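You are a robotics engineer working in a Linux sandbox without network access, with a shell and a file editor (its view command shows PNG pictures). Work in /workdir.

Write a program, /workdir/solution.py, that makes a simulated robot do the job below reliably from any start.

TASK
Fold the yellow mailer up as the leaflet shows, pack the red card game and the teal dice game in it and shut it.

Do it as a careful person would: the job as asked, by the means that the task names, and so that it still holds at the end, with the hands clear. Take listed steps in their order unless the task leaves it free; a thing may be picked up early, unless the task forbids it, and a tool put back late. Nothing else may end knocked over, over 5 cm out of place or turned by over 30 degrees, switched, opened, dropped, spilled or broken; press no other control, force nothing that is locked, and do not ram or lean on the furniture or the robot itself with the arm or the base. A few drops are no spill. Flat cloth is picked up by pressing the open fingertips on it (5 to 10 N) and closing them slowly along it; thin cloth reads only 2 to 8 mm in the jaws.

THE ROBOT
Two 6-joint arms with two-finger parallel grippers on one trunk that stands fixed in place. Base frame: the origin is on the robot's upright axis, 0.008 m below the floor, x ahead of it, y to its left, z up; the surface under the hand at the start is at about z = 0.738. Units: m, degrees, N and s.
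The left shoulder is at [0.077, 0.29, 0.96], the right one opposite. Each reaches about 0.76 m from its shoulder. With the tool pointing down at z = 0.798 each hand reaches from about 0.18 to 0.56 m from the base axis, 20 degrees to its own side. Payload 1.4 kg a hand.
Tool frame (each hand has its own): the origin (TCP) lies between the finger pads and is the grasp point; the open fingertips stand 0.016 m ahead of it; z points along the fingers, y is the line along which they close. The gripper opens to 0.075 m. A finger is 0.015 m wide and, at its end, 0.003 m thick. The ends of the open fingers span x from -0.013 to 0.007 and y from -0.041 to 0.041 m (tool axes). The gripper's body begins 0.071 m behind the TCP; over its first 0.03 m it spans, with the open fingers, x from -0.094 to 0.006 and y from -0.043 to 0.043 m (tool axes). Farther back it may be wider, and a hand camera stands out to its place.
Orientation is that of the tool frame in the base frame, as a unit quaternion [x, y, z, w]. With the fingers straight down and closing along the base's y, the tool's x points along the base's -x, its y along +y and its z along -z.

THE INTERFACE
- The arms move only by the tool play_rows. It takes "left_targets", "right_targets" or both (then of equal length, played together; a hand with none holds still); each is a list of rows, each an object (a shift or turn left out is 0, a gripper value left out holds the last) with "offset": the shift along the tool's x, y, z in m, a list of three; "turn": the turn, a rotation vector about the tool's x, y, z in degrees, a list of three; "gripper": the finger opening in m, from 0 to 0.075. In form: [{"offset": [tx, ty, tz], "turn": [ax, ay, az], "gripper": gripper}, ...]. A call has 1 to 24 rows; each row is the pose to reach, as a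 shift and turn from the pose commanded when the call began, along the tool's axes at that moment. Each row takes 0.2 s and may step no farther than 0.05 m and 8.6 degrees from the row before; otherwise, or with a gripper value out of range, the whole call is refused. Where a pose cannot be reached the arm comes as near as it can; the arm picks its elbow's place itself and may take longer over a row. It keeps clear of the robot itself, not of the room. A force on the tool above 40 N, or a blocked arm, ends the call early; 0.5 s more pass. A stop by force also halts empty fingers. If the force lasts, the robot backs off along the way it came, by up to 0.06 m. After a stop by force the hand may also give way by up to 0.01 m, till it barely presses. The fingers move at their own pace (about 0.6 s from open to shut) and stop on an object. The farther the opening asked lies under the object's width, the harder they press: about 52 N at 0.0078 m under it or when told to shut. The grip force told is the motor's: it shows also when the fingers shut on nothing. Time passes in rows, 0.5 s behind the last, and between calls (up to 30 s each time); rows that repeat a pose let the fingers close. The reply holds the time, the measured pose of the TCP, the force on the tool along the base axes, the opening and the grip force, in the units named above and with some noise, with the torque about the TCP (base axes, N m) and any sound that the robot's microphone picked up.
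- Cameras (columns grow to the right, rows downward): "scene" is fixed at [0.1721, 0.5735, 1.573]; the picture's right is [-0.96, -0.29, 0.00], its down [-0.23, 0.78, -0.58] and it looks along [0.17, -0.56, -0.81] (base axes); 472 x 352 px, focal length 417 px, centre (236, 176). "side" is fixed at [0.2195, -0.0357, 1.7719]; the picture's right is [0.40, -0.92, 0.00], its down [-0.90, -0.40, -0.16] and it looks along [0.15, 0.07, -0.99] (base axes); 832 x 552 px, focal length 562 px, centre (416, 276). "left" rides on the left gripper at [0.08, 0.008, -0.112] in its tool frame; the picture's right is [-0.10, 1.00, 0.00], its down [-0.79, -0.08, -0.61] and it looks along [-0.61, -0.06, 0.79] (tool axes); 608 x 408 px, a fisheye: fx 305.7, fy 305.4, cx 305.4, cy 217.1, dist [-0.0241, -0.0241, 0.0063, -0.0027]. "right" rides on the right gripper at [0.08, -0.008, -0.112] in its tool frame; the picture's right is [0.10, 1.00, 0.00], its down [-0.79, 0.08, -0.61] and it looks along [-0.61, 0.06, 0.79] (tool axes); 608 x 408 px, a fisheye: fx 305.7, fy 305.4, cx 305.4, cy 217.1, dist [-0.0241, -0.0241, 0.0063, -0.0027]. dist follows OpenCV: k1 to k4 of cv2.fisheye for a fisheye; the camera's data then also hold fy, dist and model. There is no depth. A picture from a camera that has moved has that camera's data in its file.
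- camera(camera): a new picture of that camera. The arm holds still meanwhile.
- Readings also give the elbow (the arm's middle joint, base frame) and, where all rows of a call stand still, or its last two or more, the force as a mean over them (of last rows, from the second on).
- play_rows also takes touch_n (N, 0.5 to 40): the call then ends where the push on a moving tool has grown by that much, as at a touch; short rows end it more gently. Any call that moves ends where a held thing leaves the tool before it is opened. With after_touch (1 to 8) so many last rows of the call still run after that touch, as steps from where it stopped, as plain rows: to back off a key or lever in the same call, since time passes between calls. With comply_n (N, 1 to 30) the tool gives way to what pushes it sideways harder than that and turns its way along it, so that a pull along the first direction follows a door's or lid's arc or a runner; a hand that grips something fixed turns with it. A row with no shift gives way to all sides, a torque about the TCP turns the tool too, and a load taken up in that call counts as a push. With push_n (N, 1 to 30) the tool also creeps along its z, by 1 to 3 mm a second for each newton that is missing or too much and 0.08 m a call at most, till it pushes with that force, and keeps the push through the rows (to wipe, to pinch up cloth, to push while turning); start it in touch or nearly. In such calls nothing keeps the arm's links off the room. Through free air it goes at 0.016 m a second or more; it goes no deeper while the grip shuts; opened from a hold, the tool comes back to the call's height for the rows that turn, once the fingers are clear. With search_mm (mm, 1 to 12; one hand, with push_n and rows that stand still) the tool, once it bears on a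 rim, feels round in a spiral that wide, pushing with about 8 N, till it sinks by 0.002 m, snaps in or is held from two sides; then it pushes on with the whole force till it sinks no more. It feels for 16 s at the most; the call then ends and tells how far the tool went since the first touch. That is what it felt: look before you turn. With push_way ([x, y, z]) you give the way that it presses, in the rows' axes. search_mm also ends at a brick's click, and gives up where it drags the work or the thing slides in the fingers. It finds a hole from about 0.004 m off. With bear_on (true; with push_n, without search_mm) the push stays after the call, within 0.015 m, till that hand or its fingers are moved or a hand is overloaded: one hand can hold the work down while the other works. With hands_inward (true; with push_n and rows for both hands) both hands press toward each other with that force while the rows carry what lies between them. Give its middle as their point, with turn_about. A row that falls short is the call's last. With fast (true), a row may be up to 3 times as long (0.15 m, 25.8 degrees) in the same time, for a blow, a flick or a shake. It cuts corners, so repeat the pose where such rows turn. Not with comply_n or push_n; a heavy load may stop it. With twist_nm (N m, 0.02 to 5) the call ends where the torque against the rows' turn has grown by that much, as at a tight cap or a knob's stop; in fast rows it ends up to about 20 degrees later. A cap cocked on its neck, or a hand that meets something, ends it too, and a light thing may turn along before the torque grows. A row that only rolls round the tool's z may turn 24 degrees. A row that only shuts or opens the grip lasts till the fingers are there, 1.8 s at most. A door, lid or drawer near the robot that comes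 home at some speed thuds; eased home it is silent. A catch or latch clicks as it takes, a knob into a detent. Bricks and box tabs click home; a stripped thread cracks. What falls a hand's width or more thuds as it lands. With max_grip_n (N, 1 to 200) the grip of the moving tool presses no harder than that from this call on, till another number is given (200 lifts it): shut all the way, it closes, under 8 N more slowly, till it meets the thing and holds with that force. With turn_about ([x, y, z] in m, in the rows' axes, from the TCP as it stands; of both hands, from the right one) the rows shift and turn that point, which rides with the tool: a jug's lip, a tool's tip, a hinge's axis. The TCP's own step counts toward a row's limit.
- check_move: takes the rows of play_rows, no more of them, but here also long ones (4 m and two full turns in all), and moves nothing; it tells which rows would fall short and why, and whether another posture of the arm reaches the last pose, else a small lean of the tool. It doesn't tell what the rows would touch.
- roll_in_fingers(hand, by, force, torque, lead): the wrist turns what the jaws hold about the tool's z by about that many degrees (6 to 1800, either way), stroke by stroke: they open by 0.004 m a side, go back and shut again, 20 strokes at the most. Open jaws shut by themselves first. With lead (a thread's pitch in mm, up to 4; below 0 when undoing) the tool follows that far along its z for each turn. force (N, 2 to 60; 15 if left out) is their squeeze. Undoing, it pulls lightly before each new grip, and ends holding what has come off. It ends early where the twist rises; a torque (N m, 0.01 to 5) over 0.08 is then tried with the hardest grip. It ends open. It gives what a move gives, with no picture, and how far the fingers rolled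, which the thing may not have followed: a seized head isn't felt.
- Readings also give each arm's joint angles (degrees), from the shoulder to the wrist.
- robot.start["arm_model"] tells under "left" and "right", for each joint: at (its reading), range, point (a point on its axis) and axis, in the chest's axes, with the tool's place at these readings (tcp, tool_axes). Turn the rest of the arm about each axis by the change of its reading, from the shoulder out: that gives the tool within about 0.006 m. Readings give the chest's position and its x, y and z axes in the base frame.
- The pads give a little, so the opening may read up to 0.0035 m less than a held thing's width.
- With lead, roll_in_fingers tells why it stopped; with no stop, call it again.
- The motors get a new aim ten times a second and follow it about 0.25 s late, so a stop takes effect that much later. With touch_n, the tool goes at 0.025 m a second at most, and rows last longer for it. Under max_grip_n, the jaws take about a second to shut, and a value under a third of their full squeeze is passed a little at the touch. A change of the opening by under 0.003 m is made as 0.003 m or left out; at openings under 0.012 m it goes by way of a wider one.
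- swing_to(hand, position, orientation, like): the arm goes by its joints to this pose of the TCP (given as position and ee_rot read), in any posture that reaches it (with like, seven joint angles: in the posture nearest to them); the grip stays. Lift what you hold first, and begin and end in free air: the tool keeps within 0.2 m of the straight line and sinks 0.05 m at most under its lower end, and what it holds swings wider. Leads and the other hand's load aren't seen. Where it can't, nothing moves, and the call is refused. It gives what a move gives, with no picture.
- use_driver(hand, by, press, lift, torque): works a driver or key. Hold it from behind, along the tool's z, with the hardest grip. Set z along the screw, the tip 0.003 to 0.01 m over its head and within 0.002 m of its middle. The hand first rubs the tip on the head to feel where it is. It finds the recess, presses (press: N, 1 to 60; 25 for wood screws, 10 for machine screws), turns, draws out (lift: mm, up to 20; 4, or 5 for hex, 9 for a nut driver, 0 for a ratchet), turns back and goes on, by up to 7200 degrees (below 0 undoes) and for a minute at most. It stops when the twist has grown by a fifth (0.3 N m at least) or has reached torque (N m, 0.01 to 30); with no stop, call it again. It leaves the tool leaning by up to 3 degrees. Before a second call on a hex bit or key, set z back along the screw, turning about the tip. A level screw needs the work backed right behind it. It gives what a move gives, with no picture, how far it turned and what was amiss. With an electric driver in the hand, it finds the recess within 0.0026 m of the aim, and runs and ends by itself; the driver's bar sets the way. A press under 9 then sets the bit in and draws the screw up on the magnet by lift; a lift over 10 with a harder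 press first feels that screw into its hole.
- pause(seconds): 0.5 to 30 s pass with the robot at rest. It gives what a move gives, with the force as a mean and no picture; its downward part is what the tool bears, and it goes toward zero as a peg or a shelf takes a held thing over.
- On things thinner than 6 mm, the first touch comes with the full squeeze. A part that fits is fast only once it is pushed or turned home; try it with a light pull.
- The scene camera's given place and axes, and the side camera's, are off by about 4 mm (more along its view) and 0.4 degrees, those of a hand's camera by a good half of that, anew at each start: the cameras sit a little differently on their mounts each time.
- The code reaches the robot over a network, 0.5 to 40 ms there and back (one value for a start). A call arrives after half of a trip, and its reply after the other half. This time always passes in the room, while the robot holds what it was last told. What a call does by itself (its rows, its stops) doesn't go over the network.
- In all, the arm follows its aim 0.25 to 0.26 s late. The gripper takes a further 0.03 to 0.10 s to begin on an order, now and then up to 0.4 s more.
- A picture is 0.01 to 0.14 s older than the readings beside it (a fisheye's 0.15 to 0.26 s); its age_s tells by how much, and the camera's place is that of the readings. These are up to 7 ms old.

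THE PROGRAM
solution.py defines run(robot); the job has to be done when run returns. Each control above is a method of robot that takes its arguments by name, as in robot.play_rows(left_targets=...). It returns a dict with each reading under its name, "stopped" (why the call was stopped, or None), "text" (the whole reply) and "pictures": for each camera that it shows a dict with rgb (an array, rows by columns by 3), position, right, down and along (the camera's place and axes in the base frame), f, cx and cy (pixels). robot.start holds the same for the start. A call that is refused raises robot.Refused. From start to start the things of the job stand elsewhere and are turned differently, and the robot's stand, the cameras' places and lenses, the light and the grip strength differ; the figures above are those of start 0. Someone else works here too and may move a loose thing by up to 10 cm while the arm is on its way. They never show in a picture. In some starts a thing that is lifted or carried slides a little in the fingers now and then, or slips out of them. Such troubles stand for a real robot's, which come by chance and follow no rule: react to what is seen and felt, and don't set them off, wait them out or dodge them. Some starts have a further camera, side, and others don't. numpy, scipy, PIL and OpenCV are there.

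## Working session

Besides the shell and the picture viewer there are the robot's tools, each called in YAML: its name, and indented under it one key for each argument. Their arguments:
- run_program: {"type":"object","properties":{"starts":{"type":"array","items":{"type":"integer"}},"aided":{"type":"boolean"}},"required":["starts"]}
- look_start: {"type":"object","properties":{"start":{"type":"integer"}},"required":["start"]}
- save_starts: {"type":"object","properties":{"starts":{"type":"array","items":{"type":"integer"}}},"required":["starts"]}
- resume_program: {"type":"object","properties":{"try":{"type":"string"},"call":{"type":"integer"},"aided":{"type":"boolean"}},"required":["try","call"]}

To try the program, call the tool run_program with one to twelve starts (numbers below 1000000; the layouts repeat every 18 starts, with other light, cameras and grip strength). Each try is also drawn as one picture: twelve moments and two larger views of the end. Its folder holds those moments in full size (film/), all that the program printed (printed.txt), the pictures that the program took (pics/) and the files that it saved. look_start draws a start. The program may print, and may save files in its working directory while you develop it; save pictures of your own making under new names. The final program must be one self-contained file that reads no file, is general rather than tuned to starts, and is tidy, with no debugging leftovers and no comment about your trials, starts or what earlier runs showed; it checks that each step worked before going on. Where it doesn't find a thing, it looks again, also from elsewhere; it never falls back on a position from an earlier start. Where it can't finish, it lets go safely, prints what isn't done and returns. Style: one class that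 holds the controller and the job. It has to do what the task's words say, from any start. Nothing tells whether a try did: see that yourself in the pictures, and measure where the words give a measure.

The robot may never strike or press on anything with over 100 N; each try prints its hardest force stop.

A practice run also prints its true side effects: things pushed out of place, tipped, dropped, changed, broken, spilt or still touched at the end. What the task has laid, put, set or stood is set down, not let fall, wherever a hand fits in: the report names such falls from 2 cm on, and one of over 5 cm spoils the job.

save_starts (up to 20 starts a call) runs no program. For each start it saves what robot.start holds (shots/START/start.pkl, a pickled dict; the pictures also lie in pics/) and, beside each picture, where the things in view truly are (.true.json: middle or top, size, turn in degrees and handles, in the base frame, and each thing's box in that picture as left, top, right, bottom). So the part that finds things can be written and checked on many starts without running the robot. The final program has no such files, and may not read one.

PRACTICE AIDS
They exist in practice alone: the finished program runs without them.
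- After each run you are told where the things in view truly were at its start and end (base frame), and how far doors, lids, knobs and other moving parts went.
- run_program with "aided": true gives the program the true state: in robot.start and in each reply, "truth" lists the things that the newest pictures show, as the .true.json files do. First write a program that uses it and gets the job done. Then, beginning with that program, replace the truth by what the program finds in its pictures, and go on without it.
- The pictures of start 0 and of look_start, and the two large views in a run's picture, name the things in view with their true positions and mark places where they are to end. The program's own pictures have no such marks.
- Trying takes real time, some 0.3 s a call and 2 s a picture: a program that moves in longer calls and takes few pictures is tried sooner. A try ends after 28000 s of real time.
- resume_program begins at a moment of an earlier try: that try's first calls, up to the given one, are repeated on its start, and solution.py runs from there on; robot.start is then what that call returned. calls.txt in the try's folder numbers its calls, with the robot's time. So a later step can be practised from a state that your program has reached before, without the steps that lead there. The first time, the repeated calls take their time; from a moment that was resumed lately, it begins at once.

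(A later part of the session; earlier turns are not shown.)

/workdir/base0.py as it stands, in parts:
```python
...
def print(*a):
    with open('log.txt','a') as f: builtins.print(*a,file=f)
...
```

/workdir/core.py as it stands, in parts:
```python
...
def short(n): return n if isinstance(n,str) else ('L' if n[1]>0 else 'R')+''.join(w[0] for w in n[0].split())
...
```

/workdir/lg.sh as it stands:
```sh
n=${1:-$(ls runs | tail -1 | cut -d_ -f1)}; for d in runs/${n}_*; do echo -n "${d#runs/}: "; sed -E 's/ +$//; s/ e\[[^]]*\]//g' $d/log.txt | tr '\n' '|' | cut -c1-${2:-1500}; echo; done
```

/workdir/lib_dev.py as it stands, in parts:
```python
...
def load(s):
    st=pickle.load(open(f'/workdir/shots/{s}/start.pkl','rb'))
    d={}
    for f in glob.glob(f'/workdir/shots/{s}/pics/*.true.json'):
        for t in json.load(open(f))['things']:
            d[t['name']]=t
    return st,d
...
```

run_program:
  starts: [3,10,2,6,9,14]
  aided: true

```text
start 3: the program ran to its end; ended at 941 s after 578 calls; force stops 0; side effects: none; picture: runs/075_start3/film.png
truly, at the start (base frame, m): yellow mailer middle [0.369, -0.066, 0.733], turned -104.0 degrees; red card game middle [0.392, 0.307, 0.743], turned 127.0 degrees; yellow mailer inside top [0.372, -0.067, 0.735], turned -104.0 degrees; teal dice game middle [0.482, -0.372, 0.744], turned -94.0 degrees; yellow mailer left front ear middle [0.307, 0.071, 0.733], turned to -0.0 degrees (shut 90.0, open 0.0); yellow mailer right outer wall middle [0.339, -0.186, 0.733], turned to 0.0 degrees (shut 90.0, open 0.0); yellow mailer right wall top middle [0.332, -0.218, 0.733], turned to 0.0 degrees (shut 90.0, open 0.0); yellow mailer left outer wall middle [0.398, 0.053, 0.733], turned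 to 0.0 degrees (shut 90.0, open 0.0); yellow mailer right back ear middle [0.43, -0.203, 0.733], turned to 0.0 degrees (shut 90.0, open 0.0); yellow mailer left wall top middle [0.405, 0.085, 0.733], turned to 0.0 degrees (shut 90.0, open 0.0); yellow mailer right inner wall middle [0.324, -0.249, 0.733], turned to 0.0 degrees (shut 90.0, open 0.0); yellow mailer left inner wall middle [0.413, 0.117, 0.733], turned to 0.0 degrees (shut 90.0, open 0.0); yellow mailer right front ear middle [0.251, -0.159, 0.733], turned to -0.0 degrees (shut 90.0, open 0.0); yellow mailer front wall middle [0.278, -0.044, 0.733], turned to 0.0 degrees (shut 90.0, open 0.0); yellow mailer back wall middle [0.46, -0.088, 0.733], turned to -0.0 degrees (shut 90.0, open 0.0); yellow mailer left back ear middle [0.486, 0.027, 0.733], turned to 0.0 degrees (shut 90.0, open 0.0)
truly, at the end (base frame, m): yellow mailer middle [0.391, 0.004, 0.733], turned -94.0 degrees; red card game middle [0.404, 0.038, 0.746], turned 176.0 degrees; yellow mailer inside top [0.395, 0.004, 0.735], turned -94.0 degrees; teal dice game middle [0.393, -0.028, 0.747], turned 177.0 degrees; yellow mailer right wall top middle [0.385, -0.086, 0.793], turned to 87.0 degrees (shut 90.0, open 0.0); yellow mailer left wall top middle [0.397, 0.094, 0.793], turned to 83.0 degrees (shut 90.0, open 0.0); yellow mailer right lid wing middle [0.385, -0.077, 0.768], turned to 89.6 degrees (shut 90.0, open 0.0); yellow mailer right outer wall middle [0.385, -0.089, 0.763], turned to 89.5 degrees (shut 90.0, open 0.0); yellow mailer right inner wall middle [0.385, -0.082, 0.764], turned to 92.3 degrees (shut 90.0, open 0.0); yellow mailer left front ear middle [0.361, 0.097, 0.762], turned to 89.6 degrees (shut 90.0, open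 0.0); yellow mailer right front ear middle [0.349, -0.083, 0.762], turned to 89.6 degrees (shut 90.0, open 0.0); yellow mailer left lid wing middle [0.396, 0.086, 0.768], turned to 91.6 degrees (shut 90.0, open 0.0); yellow mailer left outer wall middle [0.397, 0.098, 0.763], turned to 89.6 degrees (shut 90.0, open 0.0); yellow mailer left inner wall middle [0.397, 0.091, 0.764], turned to 96.2 degrees (shut 90.0, open 0.0); yellow mailer lid middle [0.392, 0.004, 0.79], turned to 91.2 degrees (shut 90.0, open 0.0); yellow mailer left back ear middle [0.432, 0.092, 0.761], turned to 89.6 degrees (shut 90.0, open 0.0)
truly, parts that move: yellow mailer left front ear turns from 90 (shut) to 0 (open) degrees: -0 at the start, -27.9 to 166.5 on the way, 89.6 at the end; yellow mailer right outer wall turns from 90 (shut) to 0 (open) degrees: 0 at the start, -0.1 to 90.5 on the way, 89.5 at the end; yellow mailer right wall top turns from 90 (shut) to 0 (open) degrees: 0 at the start, -0.4 to 98.3 on the way, 87 at the end; yellow mailer left outer wall turns from 90 (shut) to 0 (open) degrees: 0 at the start, -1.3 to 90.6 on the way, 89.6 at the end; yellow mailer right back ear turns from 90 (shut) to 0 (open) degrees: 0 at the start, -62.4 to 167.9 on the way, 89.6 at the end; yellow mailer left wall top turns from 90 (shut) to 0 (open) degrees: 0 at the start, -1.9 to 97.5 on the way, 83 at the end; yellow mailer right inner wall turns from 90 (shut) to 0 (open) degrees: 0 at the start, -0.1 to 100 on the way, 92.3 at the end; yellow mailer left inner wall turns from 90 (shut) to 0 (open) degrees: 0 at the start, 0 to 101.2 on the way, 96.2 at the end

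start 10: the program ran to its end; ended at 563 s after 392 calls; force stops 0; side effects: none; picture: runs/075_start10/film.png
truly, at the start (base frame, m): yellow mailer middle [0.248, -0.092, 0.732], turned -97.0 degrees; red card game middle [0.355, 0.287, 0.742], turned -93.0 degrees; yellow mailer inside top [0.252, -0.093, 0.734], turned -97.0 degrees; teal dice game middle [0.326, -0.374, 0.743], turned -98.0 degrees; yellow mailer right back ear middle [0.326, -0.22, 0.732], turned to 0.0 degrees (shut 90.0, open 0.0); yellow mailer right wall top middle [0.23, -0.247, 0.732], turned to 0.0 degrees (shut 90.0, open 0.0); yellow mailer right outer wall middle [0.234, -0.214, 0.732], turned to 0.0 degrees (shut 90.0, open 0.0); yellow mailer right inner wall middle [0.227, -0.279, 0.732], turned to 0.0 degrees (shut 90.0, open 0.0); yellow mailer right lid wing middle [0.422, -0.217, 0.732], turned to 0.0 degrees (shut 90.0, open 0.0); yellow mailer back wall middle [0.341, -0.103, 0.732], turned to -0.0 degrees (shut 90.0, open 0.0); yellow mailer left wall top middle [0.266, 0.063, 0.732], turned to 0.0 degrees (shut 90.0, open 0.0); yellow mailer left inner wall middle [0.27, 0.095, 0.732], turned to 0.0 degrees (shut 90.0, open 0.0); yellow mailer left outer wall middle [0.262, 0.03, 0.732], turned to 0.0 degrees (shut 90.0, open 0.0); yellow mailer right front ear middle [0.143, -0.199, 0.732], turned to -0.0 degrees (shut 90.0, open 0.0); yellow mailer lid middle [0.433, -0.113, 0.732], turned to -0.0 degrees (shut 90.0, open 0.0); yellow mailer left back ear middle [0.354, 0.015, 0.732], turned to 0.0 degrees (shut 90.0, open 0.0)
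truly, at the end (base frame, m): yellow mailer middle [0.393, -0.029, 0.732], turned -94.0 degrees; red card game middle [0.355, 0.287, 0.742], turned -93.0 degrees; yellow mailer inside top [0.397, -0.03, 0.734], turned -94.0 degrees; teal dice game middle [0.326, -0.374, 0.743], turned -98.0 degrees; yellow mailer left inner wall middle [0.402, 0.114, 0.793], turned to 20.9 degrees (shut 90.0, open 0.0); yellow mailer left lid wing middle [0.506, 0.068, 0.845], turned to 0.0 degrees (shut 90.0, open 0.0); yellow mailer right lid wing middle [0.49, -0.139, 0.847], turned to 9.9 degrees (shut 90.0, open 0.0); yellow mailer right front ear middle [0.314, -0.143, 0.76], turned to -9.1 degrees (shut 90.0, open 0.0); yellow mailer left wall top middle [0.402, 0.118, 0.761], turned to 53.6 degrees (shut 90.0, open 0.0); yellow mailer left front ear middle [0.359, 0.072, 0.764], turned to 70.7 degrees (shut 90.0, open 0.0); yellow mailer left back ear middle [0.439, 0.061, 0.765], turned to 84.1 degrees (shut 90.0, open 0.0); yellow mailer left outer wall middle [0.401, 0.091, 0.745], turned to 25.1 degrees (shut 90.0, open 0.0); yellow mailer right inner wall middle [0.381, -0.216, 0.741], turned to 18.1 degrees (shut 90.0, open 0.0); yellow mailer right outer wall middle [0.385, -0.152, 0.732], turned to 0.1 degrees (shut 90.0, open 0.0); yellow mailer right wall top middle [0.383, -0.185, 0.732], turned to -1.3 degrees (shut 90.0, open 0.0); yellow mailer front wall middle [0.326, -0.025, 0.761], turned to 82.8 degrees (shut 90.0, open 0.0)
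truly, parts that move: yellow mailer right back ear turns from 90 (shut) to 0 (open) degrees: 0 at the start, -34.6 to 0.1 on the way, -15.5 at the end; yellow mailer right wall top turns from 90 (shut) to 0 (open) degrees: 0 at the start, -1.7 to 0.3 on the way, -1.3 at the end; yellow mailer right outer wall turns from 90 (shut) to 0 (open) degrees: 0 at the start, -0.1 to 0.4 on the way, 0.1 at the end; yellow mailer right inner wall turns from 90 (shut) to 0 (open) degrees: 0 at the start, 0 to 47 on the way, 18.1 at the end; yellow mailer right lid wing turns from 90 (shut) to 0 (open) degrees: 0 at the start, 0 to 46.1 on the way, 9.9 at the end; yellow mailer back wall turns from 90 (shut) to 0 (open) degrees: -0 at the start, -0 to 150.5 on the way, 80.8 at the end; yellow mailer left wall top turns from 90 (shut) to 0 (open) degrees: 0 at the start, -1.8 to 98.1 on the way, 53.6 at the end; yellow mailer left inner wall turns from 90 (shut) to 0 (open) degrees: 0 at the start, 0 to 48 on the way, 20.9 at the end

start 2: the program ran to its end; ended at 704 s after 465 calls; force stops 0; side effects: none; picture: runs/075_start2/film.png
truly, at the start (base frame, m): yellow mailer middle [0.448, 0.007, 0.741], turned -97.0 degrees; red card game middle [0.501, 0.255, 0.751], turned -3.0 degrees; yellow mailer inside top [0.452, 0.006, 0.743], turned -97.0 degrees; teal dice game middle [0.508, -0.324, 0.752], turned -93.0 degrees; yellow mailer left inner wall middle [0.469, 0.194, 0.741], turned to 0.0 degrees (shut 90.0, open 0.0); yellow mailer right inner wall middle [0.426, -0.18, 0.741], turned to 0.0 degrees (shut 90.0, open 0.0); yellow mailer left wall top middle [0.465, 0.162, 0.741], turned to 0.0 degrees (shut 90.0, open 0.0); yellow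 mailer left front ear middle [0.369, 0.135, 0.741], turned to -0.0 degrees (shut 90.0, open 0.0); yellow mailer right wall top middle [0.43, -0.148, 0.741], turned to 0.0 degrees (shut 90.0, open 0.0)
truly, at the end (base frame, m): yellow mailer middle [0.407, 0.0, 0.8], turned -89.0 degrees; red card game middle [0.504, 0.254, 0.751], turned -3.0 degrees; yellow mailer inside top [0.41, 0.0, 0.797], turned -89.0 degrees; teal dice game middle [0.508, -0.324, 0.752], turned -93.0 degrees; yellow mailer left front ear middle [0.419, 0.09, 0.844], turned to 89.6 degrees (shut 90.0, open 0.0); yellow mailer right front ear middle [0.422, -0.09, 0.844], turned to 89.6 degrees (shut 90.0, open 0.0); yellow mailer front wall middle [0.41, 0.0, 0.87], turned to 89.5 degrees (shut 90.0, open 0.0); yellow mailer left inner wall middle [0.435, 0.087, 0.811], turned to 97.9 degrees (shut 90.0, open 0.0); yellow mailer left outer wall middle [0.434, 0.094, 0.811], turned to 89.6 degrees (shut 90.0, open 0.0); yellow mailer left wall top middle [0.461, 0.091, 0.822], turned to 81.4 degrees (shut 90.0, open 0.0); yellow mailer right inner wall middle [0.438, -0.086, 0.811], turned to 97.9 degrees (shut 90.0, open 0.0); yellow mailer right outer wall middle [0.436, -0.093, 0.811], turned to 89.6 degrees (shut 90.0, open 0.0); yellow mailer right wall top middle [0.464, -0.089, 0.822], turned to 81.4 degrees (shut 90.0, open 0.0); yellow mailer left back ear middle [0.446, 0.091, 0.777], turned to 89.6 degrees (shut 90.0, open 0.0); yellow mailer right back ear middle [0.449, -0.09, 0.777], turned to 89.6 degrees (shut 90.0, open 0.0); yellow mailer back wall middle [0.459, 0.001, 0.751], turned to 89.7 degrees (shut 90.0, open 0.0)
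truly, parts that move: yellow mailer left inner wall turns from 90 (shut) to 0 (open) degrees: 0 at the start, 0 to 110.7 on the way, 97.9 at the end; yellow mailer right inner wall turns from 90 (shut) to 0 (open) degrees: 0 at the start, 0 to 107.3 on the way, 97.9 at the end; yellow mailer left wall top turns from 90 (shut) to 0 (open) degrees: 0 at the start, -1.5 to 97.9 on the way, 81.4 at the end; yellow mailer left front ear turns from 90 (shut) to 0 (open) degrees: -0 at the start, -27.3 to 166.6 on the way, 89.6 at the end; yellow mailer right wall top turns from 90 (shut) to 0 (open) degrees: 0 at the start, -1.1 to 98.2 on the way, 81.4 at the end; yellow mailer left outer wall turns from 90 (shut) to 0 (open) degrees: 0 at the start, -2 to 90.5 on the way, 89.6 at the end; yellow mailer front wall turns from 90 (shut) to 0 (open) degrees: 0 at the start, 0 to 146.1 on the way, 89.5 at the end; yellow mailer left back ear turns from 90 (shut) to 0 (open) degrees: 0 at the start, -78.8 to 167.3 on the way, 89.6 at the end

start 6: the program ran to its end; ended at 632 s after 424 calls; force stops 0; side effects: none; picture: runs/075_start6/film.png
truly, at the start (base frame, m): yellow mailer middle [0.453, -0.159, 0.727], turned -103.0 degrees; red card game middle [0.563, 0.219, 0.736], turned -160.0 degrees; yellow mailer inside top [0.456, -0.16, 0.728], turned -103.0 degrees; teal dice game middle [0.493, -0.415, 0.737], turned -110.0 degrees; yellow mailer right inner wall middle [0.411, -0.343, 0.727], turned to 0.0 degrees (shut 90.0, open 0.0); yellow mailer right wall top middle [0.419, -0.311, 0.727], turned to 0.0 degrees (shut 90.0, open 0.0); yellow mailer right front ear middle [0.337, -0.255, 0.727], turned to -0.0 degrees (shut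 90.0, open 0.0); yellow mailer right outer wall middle [0.426, -0.279, 0.727], turned to 0.0 degrees (shut 90.0, open 0.0); yellow mailer right back ear middle [0.517, -0.295, 0.727], turned to 0.0 degrees (shut 90.0, open 0.0)
truly, at the end (base frame, m): yellow mailer middle [0.406, -0.065, 0.727], turned -101.0 degrees; red card game middle [0.563, 0.219, 0.736], turned -160.0 degrees; yellow mailer inside top [0.41, -0.066, 0.728], turned -101.0 degrees; teal dice game middle [0.493, -0.415, 0.737], turned -110.0 degrees; yellow mailer right lid wing middle [0.488, -0.186, 0.841], turned to 9.7 degrees (shut 90.0, open 0.0); yellow mailer left inner wall middle [0.425, 0.038, 0.794], turned to 71.7 degrees (shut 90.0, open 0.0); yellow mailer left wall top middle [0.43, 0.063, 0.777], turned to 27.6 degrees (shut 90.0, open 0.0); yellow mailer right front ear middle [0.312, -0.167, 0.754], turned to -14.8 degrees (shut 90.0, open 0.0); yellow mailer left lid wing middle [0.53, 0.017, 0.839], turned to 0.0 degrees (shut 90.0, open 0.0); yellow mailer lid middle [0.51, -0.085, 0.838], turned to -24.4 degrees (shut 90.0, open 0.0); yellow mailer left front ear middle [0.385, 0.032, 0.757], turned to 86.0 degrees (shut 90.0, open 0.0); yellow mailer left outer wall middle [0.426, 0.044, 0.75], turned to 51.9 degrees (shut 90.0, open 0.0); yellow mailer right outer wall middle [0.383, -0.186, 0.727], turned to 0.1 degrees (shut 90.0, open 0.0); yellow mailer right back ear middle [0.46, -0.195, 0.753], turned to -19.6 degrees (shut 90.0, open 0.0); yellow mailer front wall middle [0.34, -0.053, 0.756], turned to 85.3 degrees (shut 90.0, open 0.0); yellow mailer right inner wall middle [0.371, -0.249, 0.735], turned to 17.7 degrees (shut 90.0, open 0.0)
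truly, parts that move: yellow mailer right inner wall turns from 90 (shut) to 0 (open) degrees: 0 at the start, -0.2 to 47 on the way, 17.7 at the end; yellow mailer right wall top turns from 90 (shut) to 0 (open) degrees: 0 at the start, -1 to 3.8 on the way, -1 at the end; yellow mailer right front ear turns from 90 (shut) to 0 (open) degrees: -0 at the start, -32.9 to -0 on the way, -14.8 at the end; yellow mailer right outer wall turns from 90 (shut) to 0 (open) degrees: 0 at the start, -0.2 to 0.1 on the way, 0.1 at the end; yellow mailer right back ear turns from 90 (shut) to 0 (open) degrees: 0 at the start, -40.4 to 0.1 on the way, -19.6 at the end; yellow mailer left inner wall turns from 90 (shut) to 0 (open) degrees: 0 at the start, 0 to 124.7 on the way, 71.7 at the end; yellow mailer left front ear turns from 90 (shut) to 0 (open) degrees: -0 at the start, -32.9 to 167.6 on the way, 86 at the end; yellow mailer left wall top turns from 90 (shut) to 0 (open) degrees: 0 at the start, -1.8 to 77 on the way, 27.6 at the end

start 9: the program ran to its end; ended at 990 s after 639 calls; force stops 1, the hardest at 40 N; side effects: none; picture: runs/075_start9/film.png
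truly, at the start (base frame, m): yellow mailer middle [0.404, 0.038, 0.723], turned -97.0 degrees; red card game middle [0.449, 0.294, 0.732], turned 3.0 degrees; yellow mailer inside top [0.408, 0.037, 0.724], turned -97.0 degrees; teal dice game middle [0.456, -0.259, 0.733], turned -97.0 degrees; yellow mailer right inner wall middle [0.38, -0.149, 0.723], turned to 0.0 degrees (shut 90.0, open 0.0); yellow mailer right wall top middle [0.384, -0.117, 0.723], turned to 0.0 degrees (shut 90.0, open 0.0); yellow mailer right outer wall middle [0.388, -0.084, 0.723], turned to 0.0 degrees (shut 90.0, open 0.0); yellow mailer right front ear middle [0.297, -0.068, 0.723], turned to -0.0 degrees (shut 90.0, open 0.0); yellow mailer right back ear middle [0.48, -0.091, 0.723], turned to 0.0 degrees (shut 90.0, open 0.0); yellow mailer left front ear middle [0.327, 0.167, 0.723], turned to -0.0 degrees (shut 90.0, open 0.0); yellow mailer left wall top middle [0.423, 0.193, 0.723], turned to 0.0 degrees (shut 90.0, open 0.0); yellow mailer left inner wall middle [0.427, 0.225, 0.723], turned to 0.0 degrees (shut 90.0, open 0.0); yellow mailer left outer wall middle [0.419, 0.16, 0.723], turned to 0.0 degrees (shut 90.0, open 0.0); yellow mailer front wall middle [0.311, 0.05, 0.723], turned to 0.0 degrees (shut 90.0, open 0.0); yellow mailer back wall middle [0.497, 0.026, 0.723], turned to -0.0 degrees (shut 90.0, open 0.0); yellow mailer right lid wing middle [0.576, -0.088, 0.723], turned to 0.0 degrees (shut 90.0, open 0.0)
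truly, at the end (base frame, m): yellow mailer middle [0.389, 0.012, 0.723], turned -86.0 degrees; red card game middle [0.394, 0.043, 0.735], turned 4.0 degrees; yellow mailer inside top [0.393, 0.012, 0.724], turned -86.0 degrees; teal dice game middle [0.401, -0.018, 0.736], turned -175.0 degrees; yellow mailer left wall top middle [0.383, 0.102, 0.782], turned to 80.5 degrees (shut 90.0, open 0.0); yellow mailer right wall top middle [0.395, -0.078, 0.782], turned to 80.7 degrees (shut 90.0, open 0.0); yellow mailer left front ear middle [0.347, 0.099, 0.751], turned to 89.6 degrees (shut 90.0, open 0.0); yellow mailer left lid wing middle [0.383, 0.093, 0.758], turned to 92.1 degrees (shut 90.0, open 0.0); yellow mailer right lid wing middle [0.394, -0.07, 0.758], turned to 89.8 degrees (shut 90.0, open 0.0); yellow mailer left outer wall middle [0.383, 0.105, 0.752], turned to 89.6 degrees (shut 90.0, open 0.0); yellow mailer left inner wall middle [0.383, 0.098, 0.754], turned to 98.7 degrees (shut 90.0, open 0.0); yellow mailer right outer wall middle [0.395, -0.082, 0.752], turned to 89.6 degrees (shut 90.0, open 0.0); yellow mailer right inner wall middle [0.394, -0.075, 0.754], turned to 98.5 degrees (shut 90.0, open 0.0); yellow mailer right front ear middle [0.359, -0.081, 0.751], turned to 89.6 degrees (shut 90.0, open 0.0); yellow mailer lid middle [0.389, 0.012, 0.78], turned to 90.9 degrees (shut 90.0, open 0.0); yellow mailer left back ear middle [0.418, 0.104, 0.75], turned to 89.6 degrees (shut 90.0, open 0.0)
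truly, parts that move: yellow mailer right inner wall turns from 90 (shut) to 0 (open) degrees: 0 at the start, 0 to 109.8 on the way, 98.5 at the end; yellow mailer right wall top turns from 90 (shut) to 0 (open) degrees: 0 at the start, -1.2 to 97.7 on the way, 80.7 at the end; yellow mailer right outer wall turns from 90 (shut) to 0 (open) degrees: 0 at the start, -1.2 to 90.5 on the way, 89.6 at the end; yellow mailer right front ear turns from 90 (shut) to 0 (open) degrees: -0 at the start, -27.9 to 167.1 on the way, 89.6 at the end; yellow mailer right back ear turns from 90 (shut) to 0 (open) degrees: 0 at the start, -78.6 to 168.3 on the way, 89.6 at the end; yellow mailer left front ear turns from 90 (shut) to 0 (open) degrees: -0 at the start, -27.9 to 165.1 on the way, 89.6 at the end; yellow mailer left wall top turns from 90 (shut) to 0 (open) degrees: 0 at the start, -1.8 to 98.4 on the way, 80.5 at the end; yellow mailer left inner wall turns from 90 (shut) to 0 (open) degrees: 0 at the start, 0 to 110.3 on the way, 98.7 at the end

start 14: the program ran to its end; ended at 982 s after 627 calls; force stops 2, the hardest at 40 N; side effects: none; picture: runs/075_start14/film.png
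truly, at the start (base frame, m): yellow mailer middle [0.279, 0.001, 0.732], turned -110.0 degrees; red card game middle [0.318, 0.365, 0.741], turned -106.0 degrees; yellow mailer inside top [0.282, 0.0, 0.733], turned -110.0 degrees; teal dice game middle [0.339, -0.331, 0.742], turned -112.0 degrees; yellow mailer right back ear middle [0.326, -0.141, 0.732], turned to 0.0 degrees (shut 90.0, open 0.0); yellow mailer right lid wing middle [0.42, -0.159, 0.732], turned to 0.0 degrees (shut 90.0, open 0.0); yellow mailer back wall middle [0.367, -0.03, 0.732], turned to -0.0 degrees (shut 90.0, open 0.0); yellow mailer lid middle [0.453, -0.061, 0.732], turned to -0.0 degrees (shut 90.0, open 0.0); yellow mailer right outer wall middle [0.237, -0.115, 0.732], turned to 0.0 degrees (shut 90.0, open 0.0); yellow mailer right wall top middle [0.226, -0.146, 0.732], turned to 0.0 degrees (shut 90.0, open 0.0); yellow mailer right inner wall middle [0.215, -0.176, 0.732], turned to 0.0 degrees (shut 90.0, open 0.0); yellow mailer tuck flap middle [0.536, -0.091, 0.732], turned to -0.0 degrees (shut 90.0, open 0.0); yellow mailer left front ear middle [0.232, 0.144, 0.732], turned to -0.0 degrees (shut 90.0, open 0.0); yellow mailer left outer wall middle [0.32, 0.117, 0.732], turned to 0.0 degrees (shut 90.0, open 0.0); yellow mailer left wall top middle [0.331, 0.148, 0.732], turned to 0.0 degrees (shut 90.0, open 0.0); yellow mailer front wall middle [0.191, 0.033, 0.732], turned to 0.0 degrees (shut 90.0, open 0.0)
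truly, at the end (base frame, m): yellow mailer middle [0.392, -0.01, 0.732], turned -95.0 degrees; red card game middle [0.398, 0.023, 0.744], turned 175.0 degrees; yellow mailer inside top [0.396, -0.01, 0.733], turned -95.0 degrees; teal dice game middle [0.398, -0.04, 0.745], turned 176.0 degrees; yellow mailer right wall top middle [0.384, -0.1, 0.791], turned to 81.1 degrees (shut 90.0, open 0.0); yellow mailer left wall top middle [0.399, 0.08, 0.791], turned to 84.9 degrees (shut 90.0, open 0.0); yellow mailer right lid wing middle [0.384, -0.092, 0.767], turned to 89.1 degrees (shut 90.0, open 0.0); yellow mailer right outer wall middle [0.384, -0.103, 0.762], turned to 89.6 degrees (shut 90.0, open 0.0); yellow mailer right inner wall middle [0.384, -0.096, 0.763], turned to 98.1 degrees (shut 90.0, open 0.0); yellow mailer right back ear middle [0.419, -0.103, 0.76], turned to 89.6 degrees (shut 90.0, open 0.0); yellow mailer right front ear middle [0.348, -0.097, 0.76], turned to 89.6 degrees (shut 90.0, open 0.0); yellow mailer left front ear middle [0.364, 0.083, 0.76], turned to 89.6 degrees (shut 90.0, open 0.0); yellow mailer left lid wing middle [0.398, 0.072, 0.767], turned to 89.0 degrees (shut 90.0, open 0.0); yellow mailer left outer wall middle [0.4, 0.083, 0.762], turned to 89.6 degrees (shut 90.0, open 0.0); yellow mailer left inner wall middle [0.399, 0.076, 0.762], turned to 94.3 degrees (shut 90.0, open 0.0); yellow mailer lid middle [0.392, -0.01, 0.789], turned to 91.1 degrees (shut 90.0, open 0.0)
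truly, parts that move: yellow mailer right back ear turns from 90 (shut) to 0 (open) degrees: 0 at the start, -78.8 to 169.9 on the way, 89.6 at the end; yellow mailer right lid wing turns from 90 (shut) to 0 (open) degrees: 0 at the start, 0 to 169.6 on the way, 89.1 at the end; yellow mailer back wall turns from 90 (shut) to 0 (open) degrees: -0 at the start, -0 to 162.8 on the way, 91 at the end; yellow mailer lid turns from 90 (shut) to 0 (open) degrees: -0 at the start, -65 to 91.1 on the way, 91.1 at the end; yellow mailer right outer wall turns from 90 (shut) to 0 (open) degrees: 0 at the start, -1.9 to 90.5 on the way, 89.6 at the end; yellow mailer right wall top turns from 90 (shut) to 0 (open) degrees: 0 at the start, -0.9 to 98.2 on the way, 81.1 at the end; yellow mailer right inner wall turns from 90 (shut) to 0 (open) degrees: 0 at the start, 0 to 110.4 on the way, 98.1 at the end; yellow mailer tuck flap turns from 90 (shut) to 0 (open) degrees: -0 at the start, -0 to 127.3 on the way, 88.5 at the end
```

```bash
cd /workdir && ./lg.sh
```

```text
075_start10: fit 1.0 14 [234.3 -92.4 734.2 -7. ] 3|42 at[235 -93 -7]d[0 0 0]|60 Rw=15|84 back=36 ag0.74x2|98 at[364 -33 -5]d[-28 -18 -3]|110 at[381 -21 -3]d[-11 -6 -2]|128 front=11|157 front=84 Lfe=-9 Rfe=-9|189 back=81 Lbe=-17 Rbe=-16|207 Li=17|225 Ri=23/18! at[382 -25 -4]d[0 -6 0]|263 Lbe=86|292 Lfe=90|  FAIL Lo90 316 a side wall would not roll over ['roll_wall']|332 Lo=51 Lt=51/32! Li=3/25! ag0.89x4|STOP 340 l left the|  FAIL Lo90 346 a side wall would not roll over ['roll_wall']|362 Lo=30 Lt=46 Li=22 ag0.86x4 at[379 -31 -4]d[-4 -8 0]|  FAIL Lo90 376 a side wall would not roll over ['roll_wall']|392 Lo=24 Lt=45/54! Li=30/21! Lfe=88/71! ag0.89x4|EXC SystemError('halt Lo90') ['experiment:1538', 'raise_sides:1397',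 'fold:1364', 'insist:1505', 'insist:1354', 'attempt:582', 'act:1500']|END t 562.6 calls 392 front=83 Lo=25 Lt=54 Li=21 Lfe=71 Lbe=84 Rt=-1 Ri=18 Rfe=-9 Rw=10 M[393 -29 732] -4 red[355 287 742] -93 teal[326 -374 743] -98|

075_start14: fit 1.1 14 [272.4 1.5 732.4 -19.9] 3|42 at[272 1 -20]d[0 -1 0]|63 Rw=10|89 back=38|101 at[372 -1 -9]d[-20 -1 -9]|113 at[381 1 -6]d[-11 1 -6]|126 at[387 0 -3]d[-5 0 -3]|145 front=17|179 front=87|214 back=90|232 Li=17|252 Ri=24/18!|STOP 279 r force|294 Lbe=88 at[393 -16 -5]d[6 -11 -3]|323 Lfe=85|STOP 349 l left the|352 heard click, click|361 Lo=90|395 Rbe=87|419 Rfe=91|STOP 443 l force|STOP 448 r left the|454 heard click, click|464 Ro=90|488 at[395 -12 -6]d[0 3 0]|{'red'} [-33 -329 12]m0.7 [7 37 14]m1.3|516 at[396 -14 -6]d[1 -2 0]|{'red', 'teal'} [6 38 14]m1.1 [9 -27 15]m2.0|546 Lw=89 at[387 -10 -5]d[-9 5 0]|571 Rw=86|589 tuck=62|STOP 612 r left the|627 lid=89|END t 981.6 calls 627 lid=91 Lw=89 Rw=89 M[392 -10 732] -5 red[398 23 744] 175 teal[398 -40 745] 176|

075_start2: fit 1.5 14 [444.9 9.1 740.1 -6.4] 4|38 at[445 9 -6]d[0 0 0]|50 at[403 -10 -4]d[10 10 -2]|62 at[399 -14 -3]d[6 6 -2]|80 Rw=16|103 back=35|122 front=17|150 front=86|184 back=89|202 Li=17|220 Ri=24/18! at[405 -20 -4]d[0 -6 0]|259 Lbe=88|288 Lfe=85|323 heard click, click|STOP 324 l left the|334 Lo=90|368 Rbe=87|391 Rfe=89|416 heard click, click|424 Ro=90|441 at[369 0 -3]d[-24 0 -3]|465 ag0.11x6 at[393 0 0]d[0 0 0]|EXC RuntimeError('the mailer was not recognised') ['experiment:1538', 'pack_games:1401', 'make_room:1507', 'make_room:1032', 'look:1486', 'look:905']|END t 703.8 calls 465 front=90 back=90 M[407 0 800] 1 tilt68 red[504 254 751] -3 teal[508 -324 752] -93|

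075_start3: fit 1.2 14 [367.3 -67.7 732.3 -14.1] 4|38 at[368 -66 -14]d[1 2 0]|56 Rw=16|80 back=37|92 at[410 -13 -3]d[-3 -13 -3]|110 front=14|122 at[392 -3 -1]d[7 -3 -1]|150 front=86|182 back=86|200 Li=16|218 Ri=25|257 Lbe=88|286 Lfe=84|STOP 312 l left the|315 heard click, click|323 Lo=90|356 Rbe=87|379 Rfe=89|404 heard click, click|412 Ro=90|437 at[396 2 -3]d[-1 2 0]|{'red'} [105 -378 12]m3.0 [13 31 14]m2.7|468 at[397 1 -4]d[1 -2 0]|{'red', 'teal'} [12 32 14]m2.6 [5 -36 15]m1.9|498 Lw=92 at[392 4 -3]d[-5 4 0]|523 Rw=87|538 tuck=62 Ri=98/92!|STOP 562 l left the|578 lid=89 Ri=98/92!|END t 940.7 calls 578 lid=91 Lw=92 Rw=90 M[391 4 733] -4 red[404 38 746] 176 teal[393 -28 747] 177|

075_start6: fit 0.9 13 [443.7 -161.2 727.7 -13.1] 2|46 at[445 -160 -13]d[2 1 0]|59 at[402 -81 -8]d[8 -16 -3]|71 at[397 -71 -7]d[3 -6 -1]|89 Rw=15|115 back=36|133 front=17|163 front=87|193 back=82 Lbe=-23 Rbe=-20|211 Li=16|230 Ri=23/17!|268 Lbe=86|297 Lfe=84|345 Lo=51 Lt=51/41! Li=56/66! ag0.88x4|STOP 361 l left the|  FAIL Lo90 364 a side wall would not roll over ['roll_wall']|380 Lo=52 Lt=49/17! Li=35/71! ag0.87x4 at[399 -63 -11]d[-2 9 -3]|STOP 391 l left the|424 Lo=52 Lt=50/28! Li=41/72! ag0.85x4|EXC SystemError('halt Lo90') ['experiment:1538', 'raise_sides:1397', 'fold:1364', 'insist:1505', 'insist:1354', 'attempt:582', 'act:1500']|END t 632.3 calls 424 front=85 lid=-24 Lo=52 Lt=28 Li=72 Lfe=86 Ri=18 Rfe=-15 Rbe=-20 Rw=10 M[406 -65 727] -11 red[563 219 736] -160 teal[493 -415 737] -110|

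075_start9: fit 1.1 14 [401.8 38.4 721.2 -7. ] 4|38 at[403 38 -7]d[1 0 0]|56 Lw=16|80 back=36|92 at[440 29 -1]d[-7 4 -3]|106 at[451 26 4]d[4 1 2]|124 front=16|138 at[398 23 2]d[13 -2 0]|165 front=85 Lfe=-2/-12!|200 back=89|218 Li=17|236 Ri=24/18!|249 at[394 29 3]d[9 -6 0]|288 Rbe=87|317 Rfe=84|STOP 340 l force|STOP 345 r left the|353 heard click, click|361 Ro=90|377 at[394 13 3]d[9 13 3]|410 Lbe=88|432 Lfe=82|463 heard click, click|471 Lo=90|497 at[397 13 4]d[-1 1 0]|{'red'} [4 -351 12]m1.2 [6 30 14]m3.5|528 at[398 11 3]d[1 -2 0]|{'red', 'teal'} [6 31 14]m3.2 [10 -31 15]m3.0|558 Lw=91 at[392 12 4]d[-6 1 1]|583 Rw=90 at[387 9 4]d[-6 -3 0]|601 tuck=62|STOP 623 l left the|639 lid=86|END t 989.7 calls 639 lid=91 Lw=92 Rw=90 M[389 12 723] 4 red[394 43 735] 4 teal[401 -18 736] -175|
```

```bash
cd /workdir && python tr.py 075_start10 300 316 -1 1 | cut -c1-110; python tr.py 075_start6 305 334 -1 1 | cut -c1-110; python - <<'E'
from core import *
for r,n in (('075_start10',300),('075_start6',305),('075_start3',295)):
    t=[t for t in pickle.load(open(f'runs/{r}/trace.pkl','rb')) if t['n']>=n][0]; print(r,{short(k):round(v) for k,v in t['truth'].items() if np.ndim(v)==0})
E
```

```text
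Lo90 [382.1 -24.5 734.2  -3.8]
300 l -4 189 39 50 0 0 e 0 0 -2 F 0 -1 0 g0 M=395 -21 732 -3 0
301 l -4 174 53 51 3 0 e 0 2 -6 F 0 -2 0 g11 Li=43 Lt=10 Lo=15
302 l -4 147 73 50 8 0 e 0 -2 0 F 0 -2 0 g22 Li=46 Lo=36
303 l -4 126 79 46 14 0 e 0 0 -1 F 0 -2 -1 g31 Li=37 Lt=8 Lo=59 Lw=0
304 l -5 110 79 42 17 0 e -1 0 -3 F 0 -1 -1 g31 Lt=6 Li=33 Lo=74 Lbe=86
305 l -5 101 80 40 18 0 e -1 0 -2 F 0 -1 -1 g31 Lo=80 Lbe=87
306 l -5 100 80 40 18 0 e -1 0 -2 F 0 -1 -1 g31 Li=31
307 l -5 82 78 32 23 0 e -1 -1 -1 F 0 -4 -3 g31 Lt=11 Li=41 Lo=92 Lfe=104 Lbe=97
308 l -5 76 73 24 25 0 e -1 0 -1 F 0 -4 -4 g31 Lt=28 Li=48 Lfe=115 Lbe=103
309 l -4 73 65 16 26 0 e 0 0 -2 F 0 -2 -6 g31 Lt=56
310 l -4 71 65 11 26 0 e 0 0 6 F 0 0 -6 g31 Lt=58 Lfe=113
311 l -4 71 65 10 26 0 e 0 0 7 F 0 0 -7 g31
312 l -4 71 65 10 26 0 e 0 0 7 F 0 0 -7 g31
313 l -4 71 65 10 26 0 e 0 0 7 F 0 0 -8 g31
314 l -3 71 65 10 26 0 e 1 0 7 F 0 0 -10 g31 Lbe=101
315 l -4 71 65 10 26 0 e 0 0 7 F 0 0 -11 g31
316 l -4 71 64 10 26 0 e 0 0 7 F 0 0 -12 g31 Lt=60
Lo90 [401.6 -72.4 727.7  -7.9]
305 l -6 188 41 50 0 0 e -2 -1 -1 F 0 -1 0 g0 M=409 -71 727 -8 0
306 l -5 175 54 51 3 0 e -1 3 -5 F 0 -2 0 g12 Li=42 Lt=10 Lo=14
307 l -4 150 72 49 8 0 e 0 1 -1 F 0 -2 0 g23 Li=55 Lt=13 Lo=26
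308 l -4 127 78 46 14 0 e 0 1 -1 F 0 -2 -1 g31 Li=44 Lt=9 Lo=53 Lw=0
309 l -5 111 79 42 16 0 e -1 1 -3 F 0 -1 -1 g31 Lt=6 Li=36 Lo=71
310 l -4 101 80 40 18 0 e 0 -1 -2 F 0 -1 -1 g31 Lo=79 Lfe=88 Lbe=87
311 l -4 100 81 40 18 0 e 0 0 -1 F 1 -1 -1 g31 Li=34
312 l -4 81 79 32 23 0 e 0 -2 0 F 0 -4 -3 g31 Lt=11 Li=44 Lo=90 Lfe=90 Lbe=90
313 l -4 76 73 24 25 0 e 0 -1 -1 F 0 -4 -4 g31 Lt=34 Li=51 Lfe=95 Lbe=92
314 l -5 70 66 16 26 0 e -1 -2 -1 F 0 -2 -6 g31 Lt=60
315 l -8 65 55 12 25 1 e -4 -6 -4 F 0 0 -6 g32 Lt=70 Li=60 Lo=86 Lfe=89 Lbe=89
316 l -7 72 43 5 25 0 e -3 0 -6 F 0 2 -5 g32 Lt=77 Lo=88 Li=79
317 l -8 75 32 1 24 -1 e -4 5 -5 F 0 2 -3 g31 Li=89
318 l -7 71 23 0 25 0 e -3 2 -2 F 0 2 -1 g31 Li=90
319 l -5 65 25 2 25 0 e 2 -9 6 F 0 0 0 g31 Li=83 Lt=74
320 l -5 83 24 0 24 0 e 2 -3 5 F 0 0 0 g9 Li=112 Lo=90 Lt=68
321 l -5 83 25 0 25 0 e 2 -3 6 F 0 0 0 g9 back=84
322 l -4 82 16 1 25 1 e 3 -3 10 F 0 8 -13 g10 Li=109 Lt=71
323 l -4 82 15 1 25 0 e 2 -3 5 F 0 0 0 g9
324 l -7 77 17 1 24 0 e -1 -5 -2 F 0 0 0 g16 Li=106 Lt=68
325 l -8 82 17 1 24 0 e -1 -3 -2 F 0 0 0 g9 Li=111
326 l -8 81 17 1 24 0 e -1 -4 -2 F 0 0 0 g11
327 l -9 83 10 1 23 0 e -2 -2 4 F 0 8 -13 g11 Lt=70
328 l -9 82 10 1 23 0 e -2 -3 0 F 0 0 0 g11
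329 l -9 75 16 1 24 1 e -2 -7 -3 F 0 0 0 g16 Li=106 Lt=67
330 l -9 83 16 0 24 0 e -2 -3 -3 F 0 0 0 g8 Li=112 Lt=68
331 l -9 82 16 0 24 0 e -2 -3 -3 F 0 0 0 g10
332 l -10 83 10 1 23 0 e -4 -2 4 F 0 8 -13 g10
333 l -10 82 10 1 23 0 e -4 -3 0 F 0 0 0 g10
334 l -9 76 15 1 23 0 e -2 -6 -4 F 0 0 0 g16 Li=107 Lt=66
075_start10 {'Li': 36, 'Lt': 7, 'back': 81, 'Lo': 7, 'Ro': 0, 'front': 84, 'Rbe': -16, 'Lfe': 90, 'Lbe': 84, 'Rt': -1, 'Rfe': -9, 'lid': -22}
075_start6 {'Li': 35, 'back': 82, 'Lt': 6, 'Lo': 7, 'front': 87, 'Ro': 0, 'Rbe': -20, 'Lfe': 86, 'Lbe': 86, 'Rfe': -15, 'Rt': -1, 'lid': -24}
075_start3 {'Li': 44, 'Lt': 11, 'back': 86, 'Lo': 14, 'front': 86, 'Ro': 0, 'Rbe': -34, 'Lfe': 86, 'Lbe': 88, 'Rfe': -13, 'Rt': 0, 'lid': -26}
```

```bash
cd /workdir && python tr.py 075_start10 168 184 0 -1 | cut -c1-110; python tr.py 075_start6 175 188 0 -1 | cut -c1-110; python tr.py 075_start14 196 209 0  | cut -c1-110
```

```text
back86 [381.5 -19.8 734.2  -3.8]
168 r 90 76 108 64 0 64 e 1 1 3 F -2 0 1 g51 M=395 -19 732 -3 0
169 r 72 78 108 62 0 76 e 0 1 4 F -3 0 1 g40 back=74
170 r 58 78 102 60 -1 81 e -6 -1 -1 F -3 0 0 g34 Lo=2 back=83 Ri=0 M=395 -18 735 -3 2
171 r 70 82 103 60 1 91 e 6 2 1 F 0 0 0 g34 back=76 M=395 -18 738 -3 3
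172 r 72 82 103 60 1 91 e 8 2 2 F 0 0 0 g2 Rw=1 lid=9 back=83 Lw=0
173 r 53 84 95 59 2 93 e -1 4 -8 F -3 0 -7 g2 Lo=0 lid=-4 back=98 M=395 -19 732 -3 0
174 r 40 84 92 59 5 98 e -2 4 -9 F -3 0 -9 g2 lid=-8 back=108 Rfe=-9
175 r 30 84 88 59 6 101 e 1 4 -8 F -2 0 -11 g2 lid=-14 back=117
176 r 25 84 85 59 6 101 e 7 4 -3 F -2 0 -10 g2 lid=-19 back=122
177 r 15 84 76 59 5 99 e 1 4 -8 F -2 0 -12 g2 lid=-34
178 r 10 83 71 59 4 98 e 4 3 0 F -2 0 -17 g2 Rbe=-7 Lbe=-7 lid=-41
179 r 7 83 65 60 4 97 e 4 3 1 F -2 0 -19 g2 Rbe=-14 Lbe=-14 lid=-44
180 r 6 83 63 60 4 97 e 3 3 2 F -2 0 -19 g2 Rbe=-20 Lbe=-20 lid=-47
181 r 5 83 62 60 3 97 e 2 3 1 F -2 0 -20 g2 Rbe=-24 Lbe=-24 lid=-49 back=148
183 r 49 86 93 58 -1 87 e 1 6 -7 F 0 0 0 g2 Rbe=-16 Lbe=-16 lid=-20 back=107
184 r 91 175 153 61 -9 74 e -1 0 -1 F 0 0 0 g55 Rw=10
back86 [400.6 -73.5 727.7  -7.7]
175 r 69 81 100 60 1 91 e 5 1 -1 F 0 0 0 g34 M=408 -72 732 -7 3
176 r 71 83 100 60 1 91 e 7 3 -1 F 0 0 0 g2 Rw=1 lid=8 back=83 Lw=0
177 r 52 85 92 59 3 93 e -1 5 -8 F -3 0 -7 g2 Lo=0 lid=-4 back=98 M=408 -72 727 -8 0
178 r 40 85 90 59 5 98 e -1 5 -8 F -3 0 -9 g2 lid=-7 back=107 Rfe=-15
179 r 31 85 86 59 6 100 e 2 5 -7 F -2 0 -11 g2 lid=-14 back=116
180 r 22 85 80 59 6 100 e 3 5 -6 F -2 0 -11 g2 lid=-24 back=126
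181 r 14 85 72 59 5 98 e 3 5 -6 F -2 0 -13 g2 Rbe=-3 Lbe=-3 lid=-38 back=138
182 r 8 85 65 59 4 97 e 3 5 -1 F -2 0 -18 g2 Rbe=-11 Lbe=-11 lid=-43 back=143
183 r 6 85 61 60 4 96 e 4 5 3 F -2 0 -19 g2 Rbe=-19 Lbe=-19 lid=-47 back=146
184 r 5 85 60 60 4 96 e 2 5 2 F -2 0 -19 g2 Rbe=-24 Lbe=-24 lid=-49 back=148
185 r 5 84 59 60 4 96 e 2 4 1 F -2 0 -19 g2 Rbe=-28 Lbe=-28 lid=-51
187 r 47 86 92 59 -1 87 e -1 6 -5 F 0 0 0 g2 Rbe=-20 Lbe=-20 lid=-21 back=108 M=408 -72 729 -8 1
188 r 92 174 152 61 -8 76 e 0 -1 1 F 0 0 0 g55 Rw=10 M=408 -72 727 -8 0
back86 [385.5   0.1 732.4  -2.8]
196 l 23 81 87 60 5 100 e -2 1 1 F -3 0 -11 g3 M=391 2 732 -3 0
197 l 14 81 78 60 5 99 e -3 1 -1 F -2 0 -11 g3 Lbe=-2 Rbe=-2 lid=-35 back=136
198 l 10 81 73 61 4 98 e 1 1 5 F -2 0 -16 g3 Lbe=-8 Rbe=-8 lid=-42 back=142 Li=0
199 l 6 82 68 61 4 98 e 0 2 4 F -2 0 -18 g3 Lbe=-16 Rbe=-16 lid=-45 back=145
200 l 6 81 66 61 4 97 e 1 1 8 F -2 0 -20 g3 Lbe=-22 Rbe=-22 lid=-48 back=147
201 l 5 81 65 61 4 97 e 1 1 9 F -2 0 -21 g3 Lbe=-27 Rbe=-27 lid=-50 back=149
202 l 4 81 63 61 4 97 e 1 1 8 F -3 0 -22 g3 Lbe=-32 Rbe=-32 lid=-51 back=150
203 l 4 81 62 61 3 97 e 1 1 8 F -3 0 -23 g3 Lbe=-39 Rbe=-39 lid=-53 back=152
204 l 3 81 60 61 3 97 e 0 1 7 F -3 0 -24 g3 Lbe=-47 Rbe=-47 lid=-56 back=155
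205 l 2 81 56 61 3 96 e -1 1 2 F -3 0 -24 g3 Lbe=-60 lid=-61 Rbe=-60 back=159
206 l 1 81 52 61 3 96 e -2 1 -1 F -3 0 -24 g3 Lbe=-75 lid=-64 Rbe=-75 back=162
208 l 44 81 94 60 -2 86 e -4 1 1 F 0 0 0 g3 Lbe=-41 Ro=1 lid=-25 Rbe=-41 back=111
209 l 87 175 141 59 -6 76 e -4 0 -5 F 0 0 0 g55 Rw=24 lid=-28
```

```bash
cd /workdir && python tr.py 075_start2 425 456 0 | cut -c1-110
```

```text
room424 [408.9 -18.7 740.1  -4. ]
425 l -16 112 63 72 8 0 e -1 1 2 F 0 0 0 g20 M=411 -21 741 -4 0
426 l -17 112 60 72 8 0 e -2 1 -2 F 0 0 0 g20
427 l -17 110 61 72 8 0 e -2 -1 -1 F 0 0 0 g20
428 l -15 112 60 72 8 0 e 0 1 -1 F 0 0 0 g20
429 l -15 90 52 72 8 -1 e 0 -1 -2 F 0 0 -9 g21
430 r -14 112 62 72 8 0 e 1 1 1 F 0 0 0 g20 Ri=98 Rfe=90 Rbe=90
431 r -17 111 60 72 8 0 e -3 0 -1 F 0 0 0 g20
432 r -14 110 61 72 8 0 e 1 -1 -1 F 0 0 0 g20
433 r -14 90 53 72 8 0 e 1 -1 -2 F 0 0 -9 g21
434 l -49 108 52 72 10 -5 e -11 2 -2 F -3 2 -9 g21 M=392 -5 741 -1 0
434 r -35 74 53 73 3 -2 e -9 1 -1 F -2 -3 -9 g21
435 l -30 110 53 71 13 -1 e 8 4 -2 F 4 -1 -9 g20 M=410 -5 741 -2 0
435 r -15 76 54 72 6 3 e 10 3 -1 F 4 0 -9 g21
436 l -55 105 52 73 9 -6 e -17 -1 -3 F -5 -2 -9 g20 M=384 -6 741 -3 0
436 r -47 75 54 74 1 -4 e -22 2 -1 F -5 -2 -9 g21
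437 l -37 107 97 73 12 -1 e 1 1 2 F 0 0 0 g20 M=379 -3 766 -3 23
437 r -25 75 98 73 4 1 e 0 1 4 F 0 0 0 g20
438 l -88 138 216 25 19 55 e 3 -1 2 F 0 0 0 g74 tuck=0 M=371 -2 741 -3 0
438 r -3 129 212 29 1 88 e 0 -1 0 F 0 0 0 g75
442 l -56 126 63 72 9 0 e 2 -1 1 F 0 0 0 g20
443 l -59 127 61 72 9 -1 e -1 0 -1 F 0 0 0 g20
444 l -60 107 52 72 9 -1 e -2 1 -2 F 0 0 -9 g20
445 r -53 96 63 72 7 0 e 0 1 1 F 0 0 0 g20
446 r -53 95 60 72 7 1 e 0 0 -1 F 0 0 0 g20
447 r -56 96 60 72 6 -1 e -3 0 -2 F 0 0 0 g20
448 r -54 95 63 72 7 0 e 0 0 1 F 0 0 0 g20
449 r -55 75 53 72 7 1 e -1 -1 -1 F 0 0 -9 g21
450 l -39 109 53 72 12 -1 e 1 1 -2 F 4 0 -9 g20 M=395 -3 741 1 0
450 r -19 77 54 72 6 3 e 8 4 -1 F 4 0 -9 g21
451 l -44 106 53 72 11 -2 e -3 -1 -2 F -1 0 -9 g20 M=385 -3 741 -3 0
451 r -40 74 54 73 2 -3 e -14 0 -1 F -4 -2 -9 g21
452 l -38 110 53 72 12 -1 e 3 2 -1 F 2 1 -9 g20 M=400 -1 741 4 0
452 r -10 76 54 71 6 3 e 16 3 0 F 5 0 -9 g21
453 l -40 107 96 72 12 0 e 1 -1 1 F 0 0 0 g20 M=371 -1 775 1 32
453 r -23 72 96 72 5 1 e 3 -2 1 F 0 0 0 g20
454 l -90 139 215 25 19 55 e 1 0 1 F 0 0 0 g75 M=407 0 800 1 68
454 r 1 128 215 29 2 88 e 4 -2 3 F 0 0 0 g75
```

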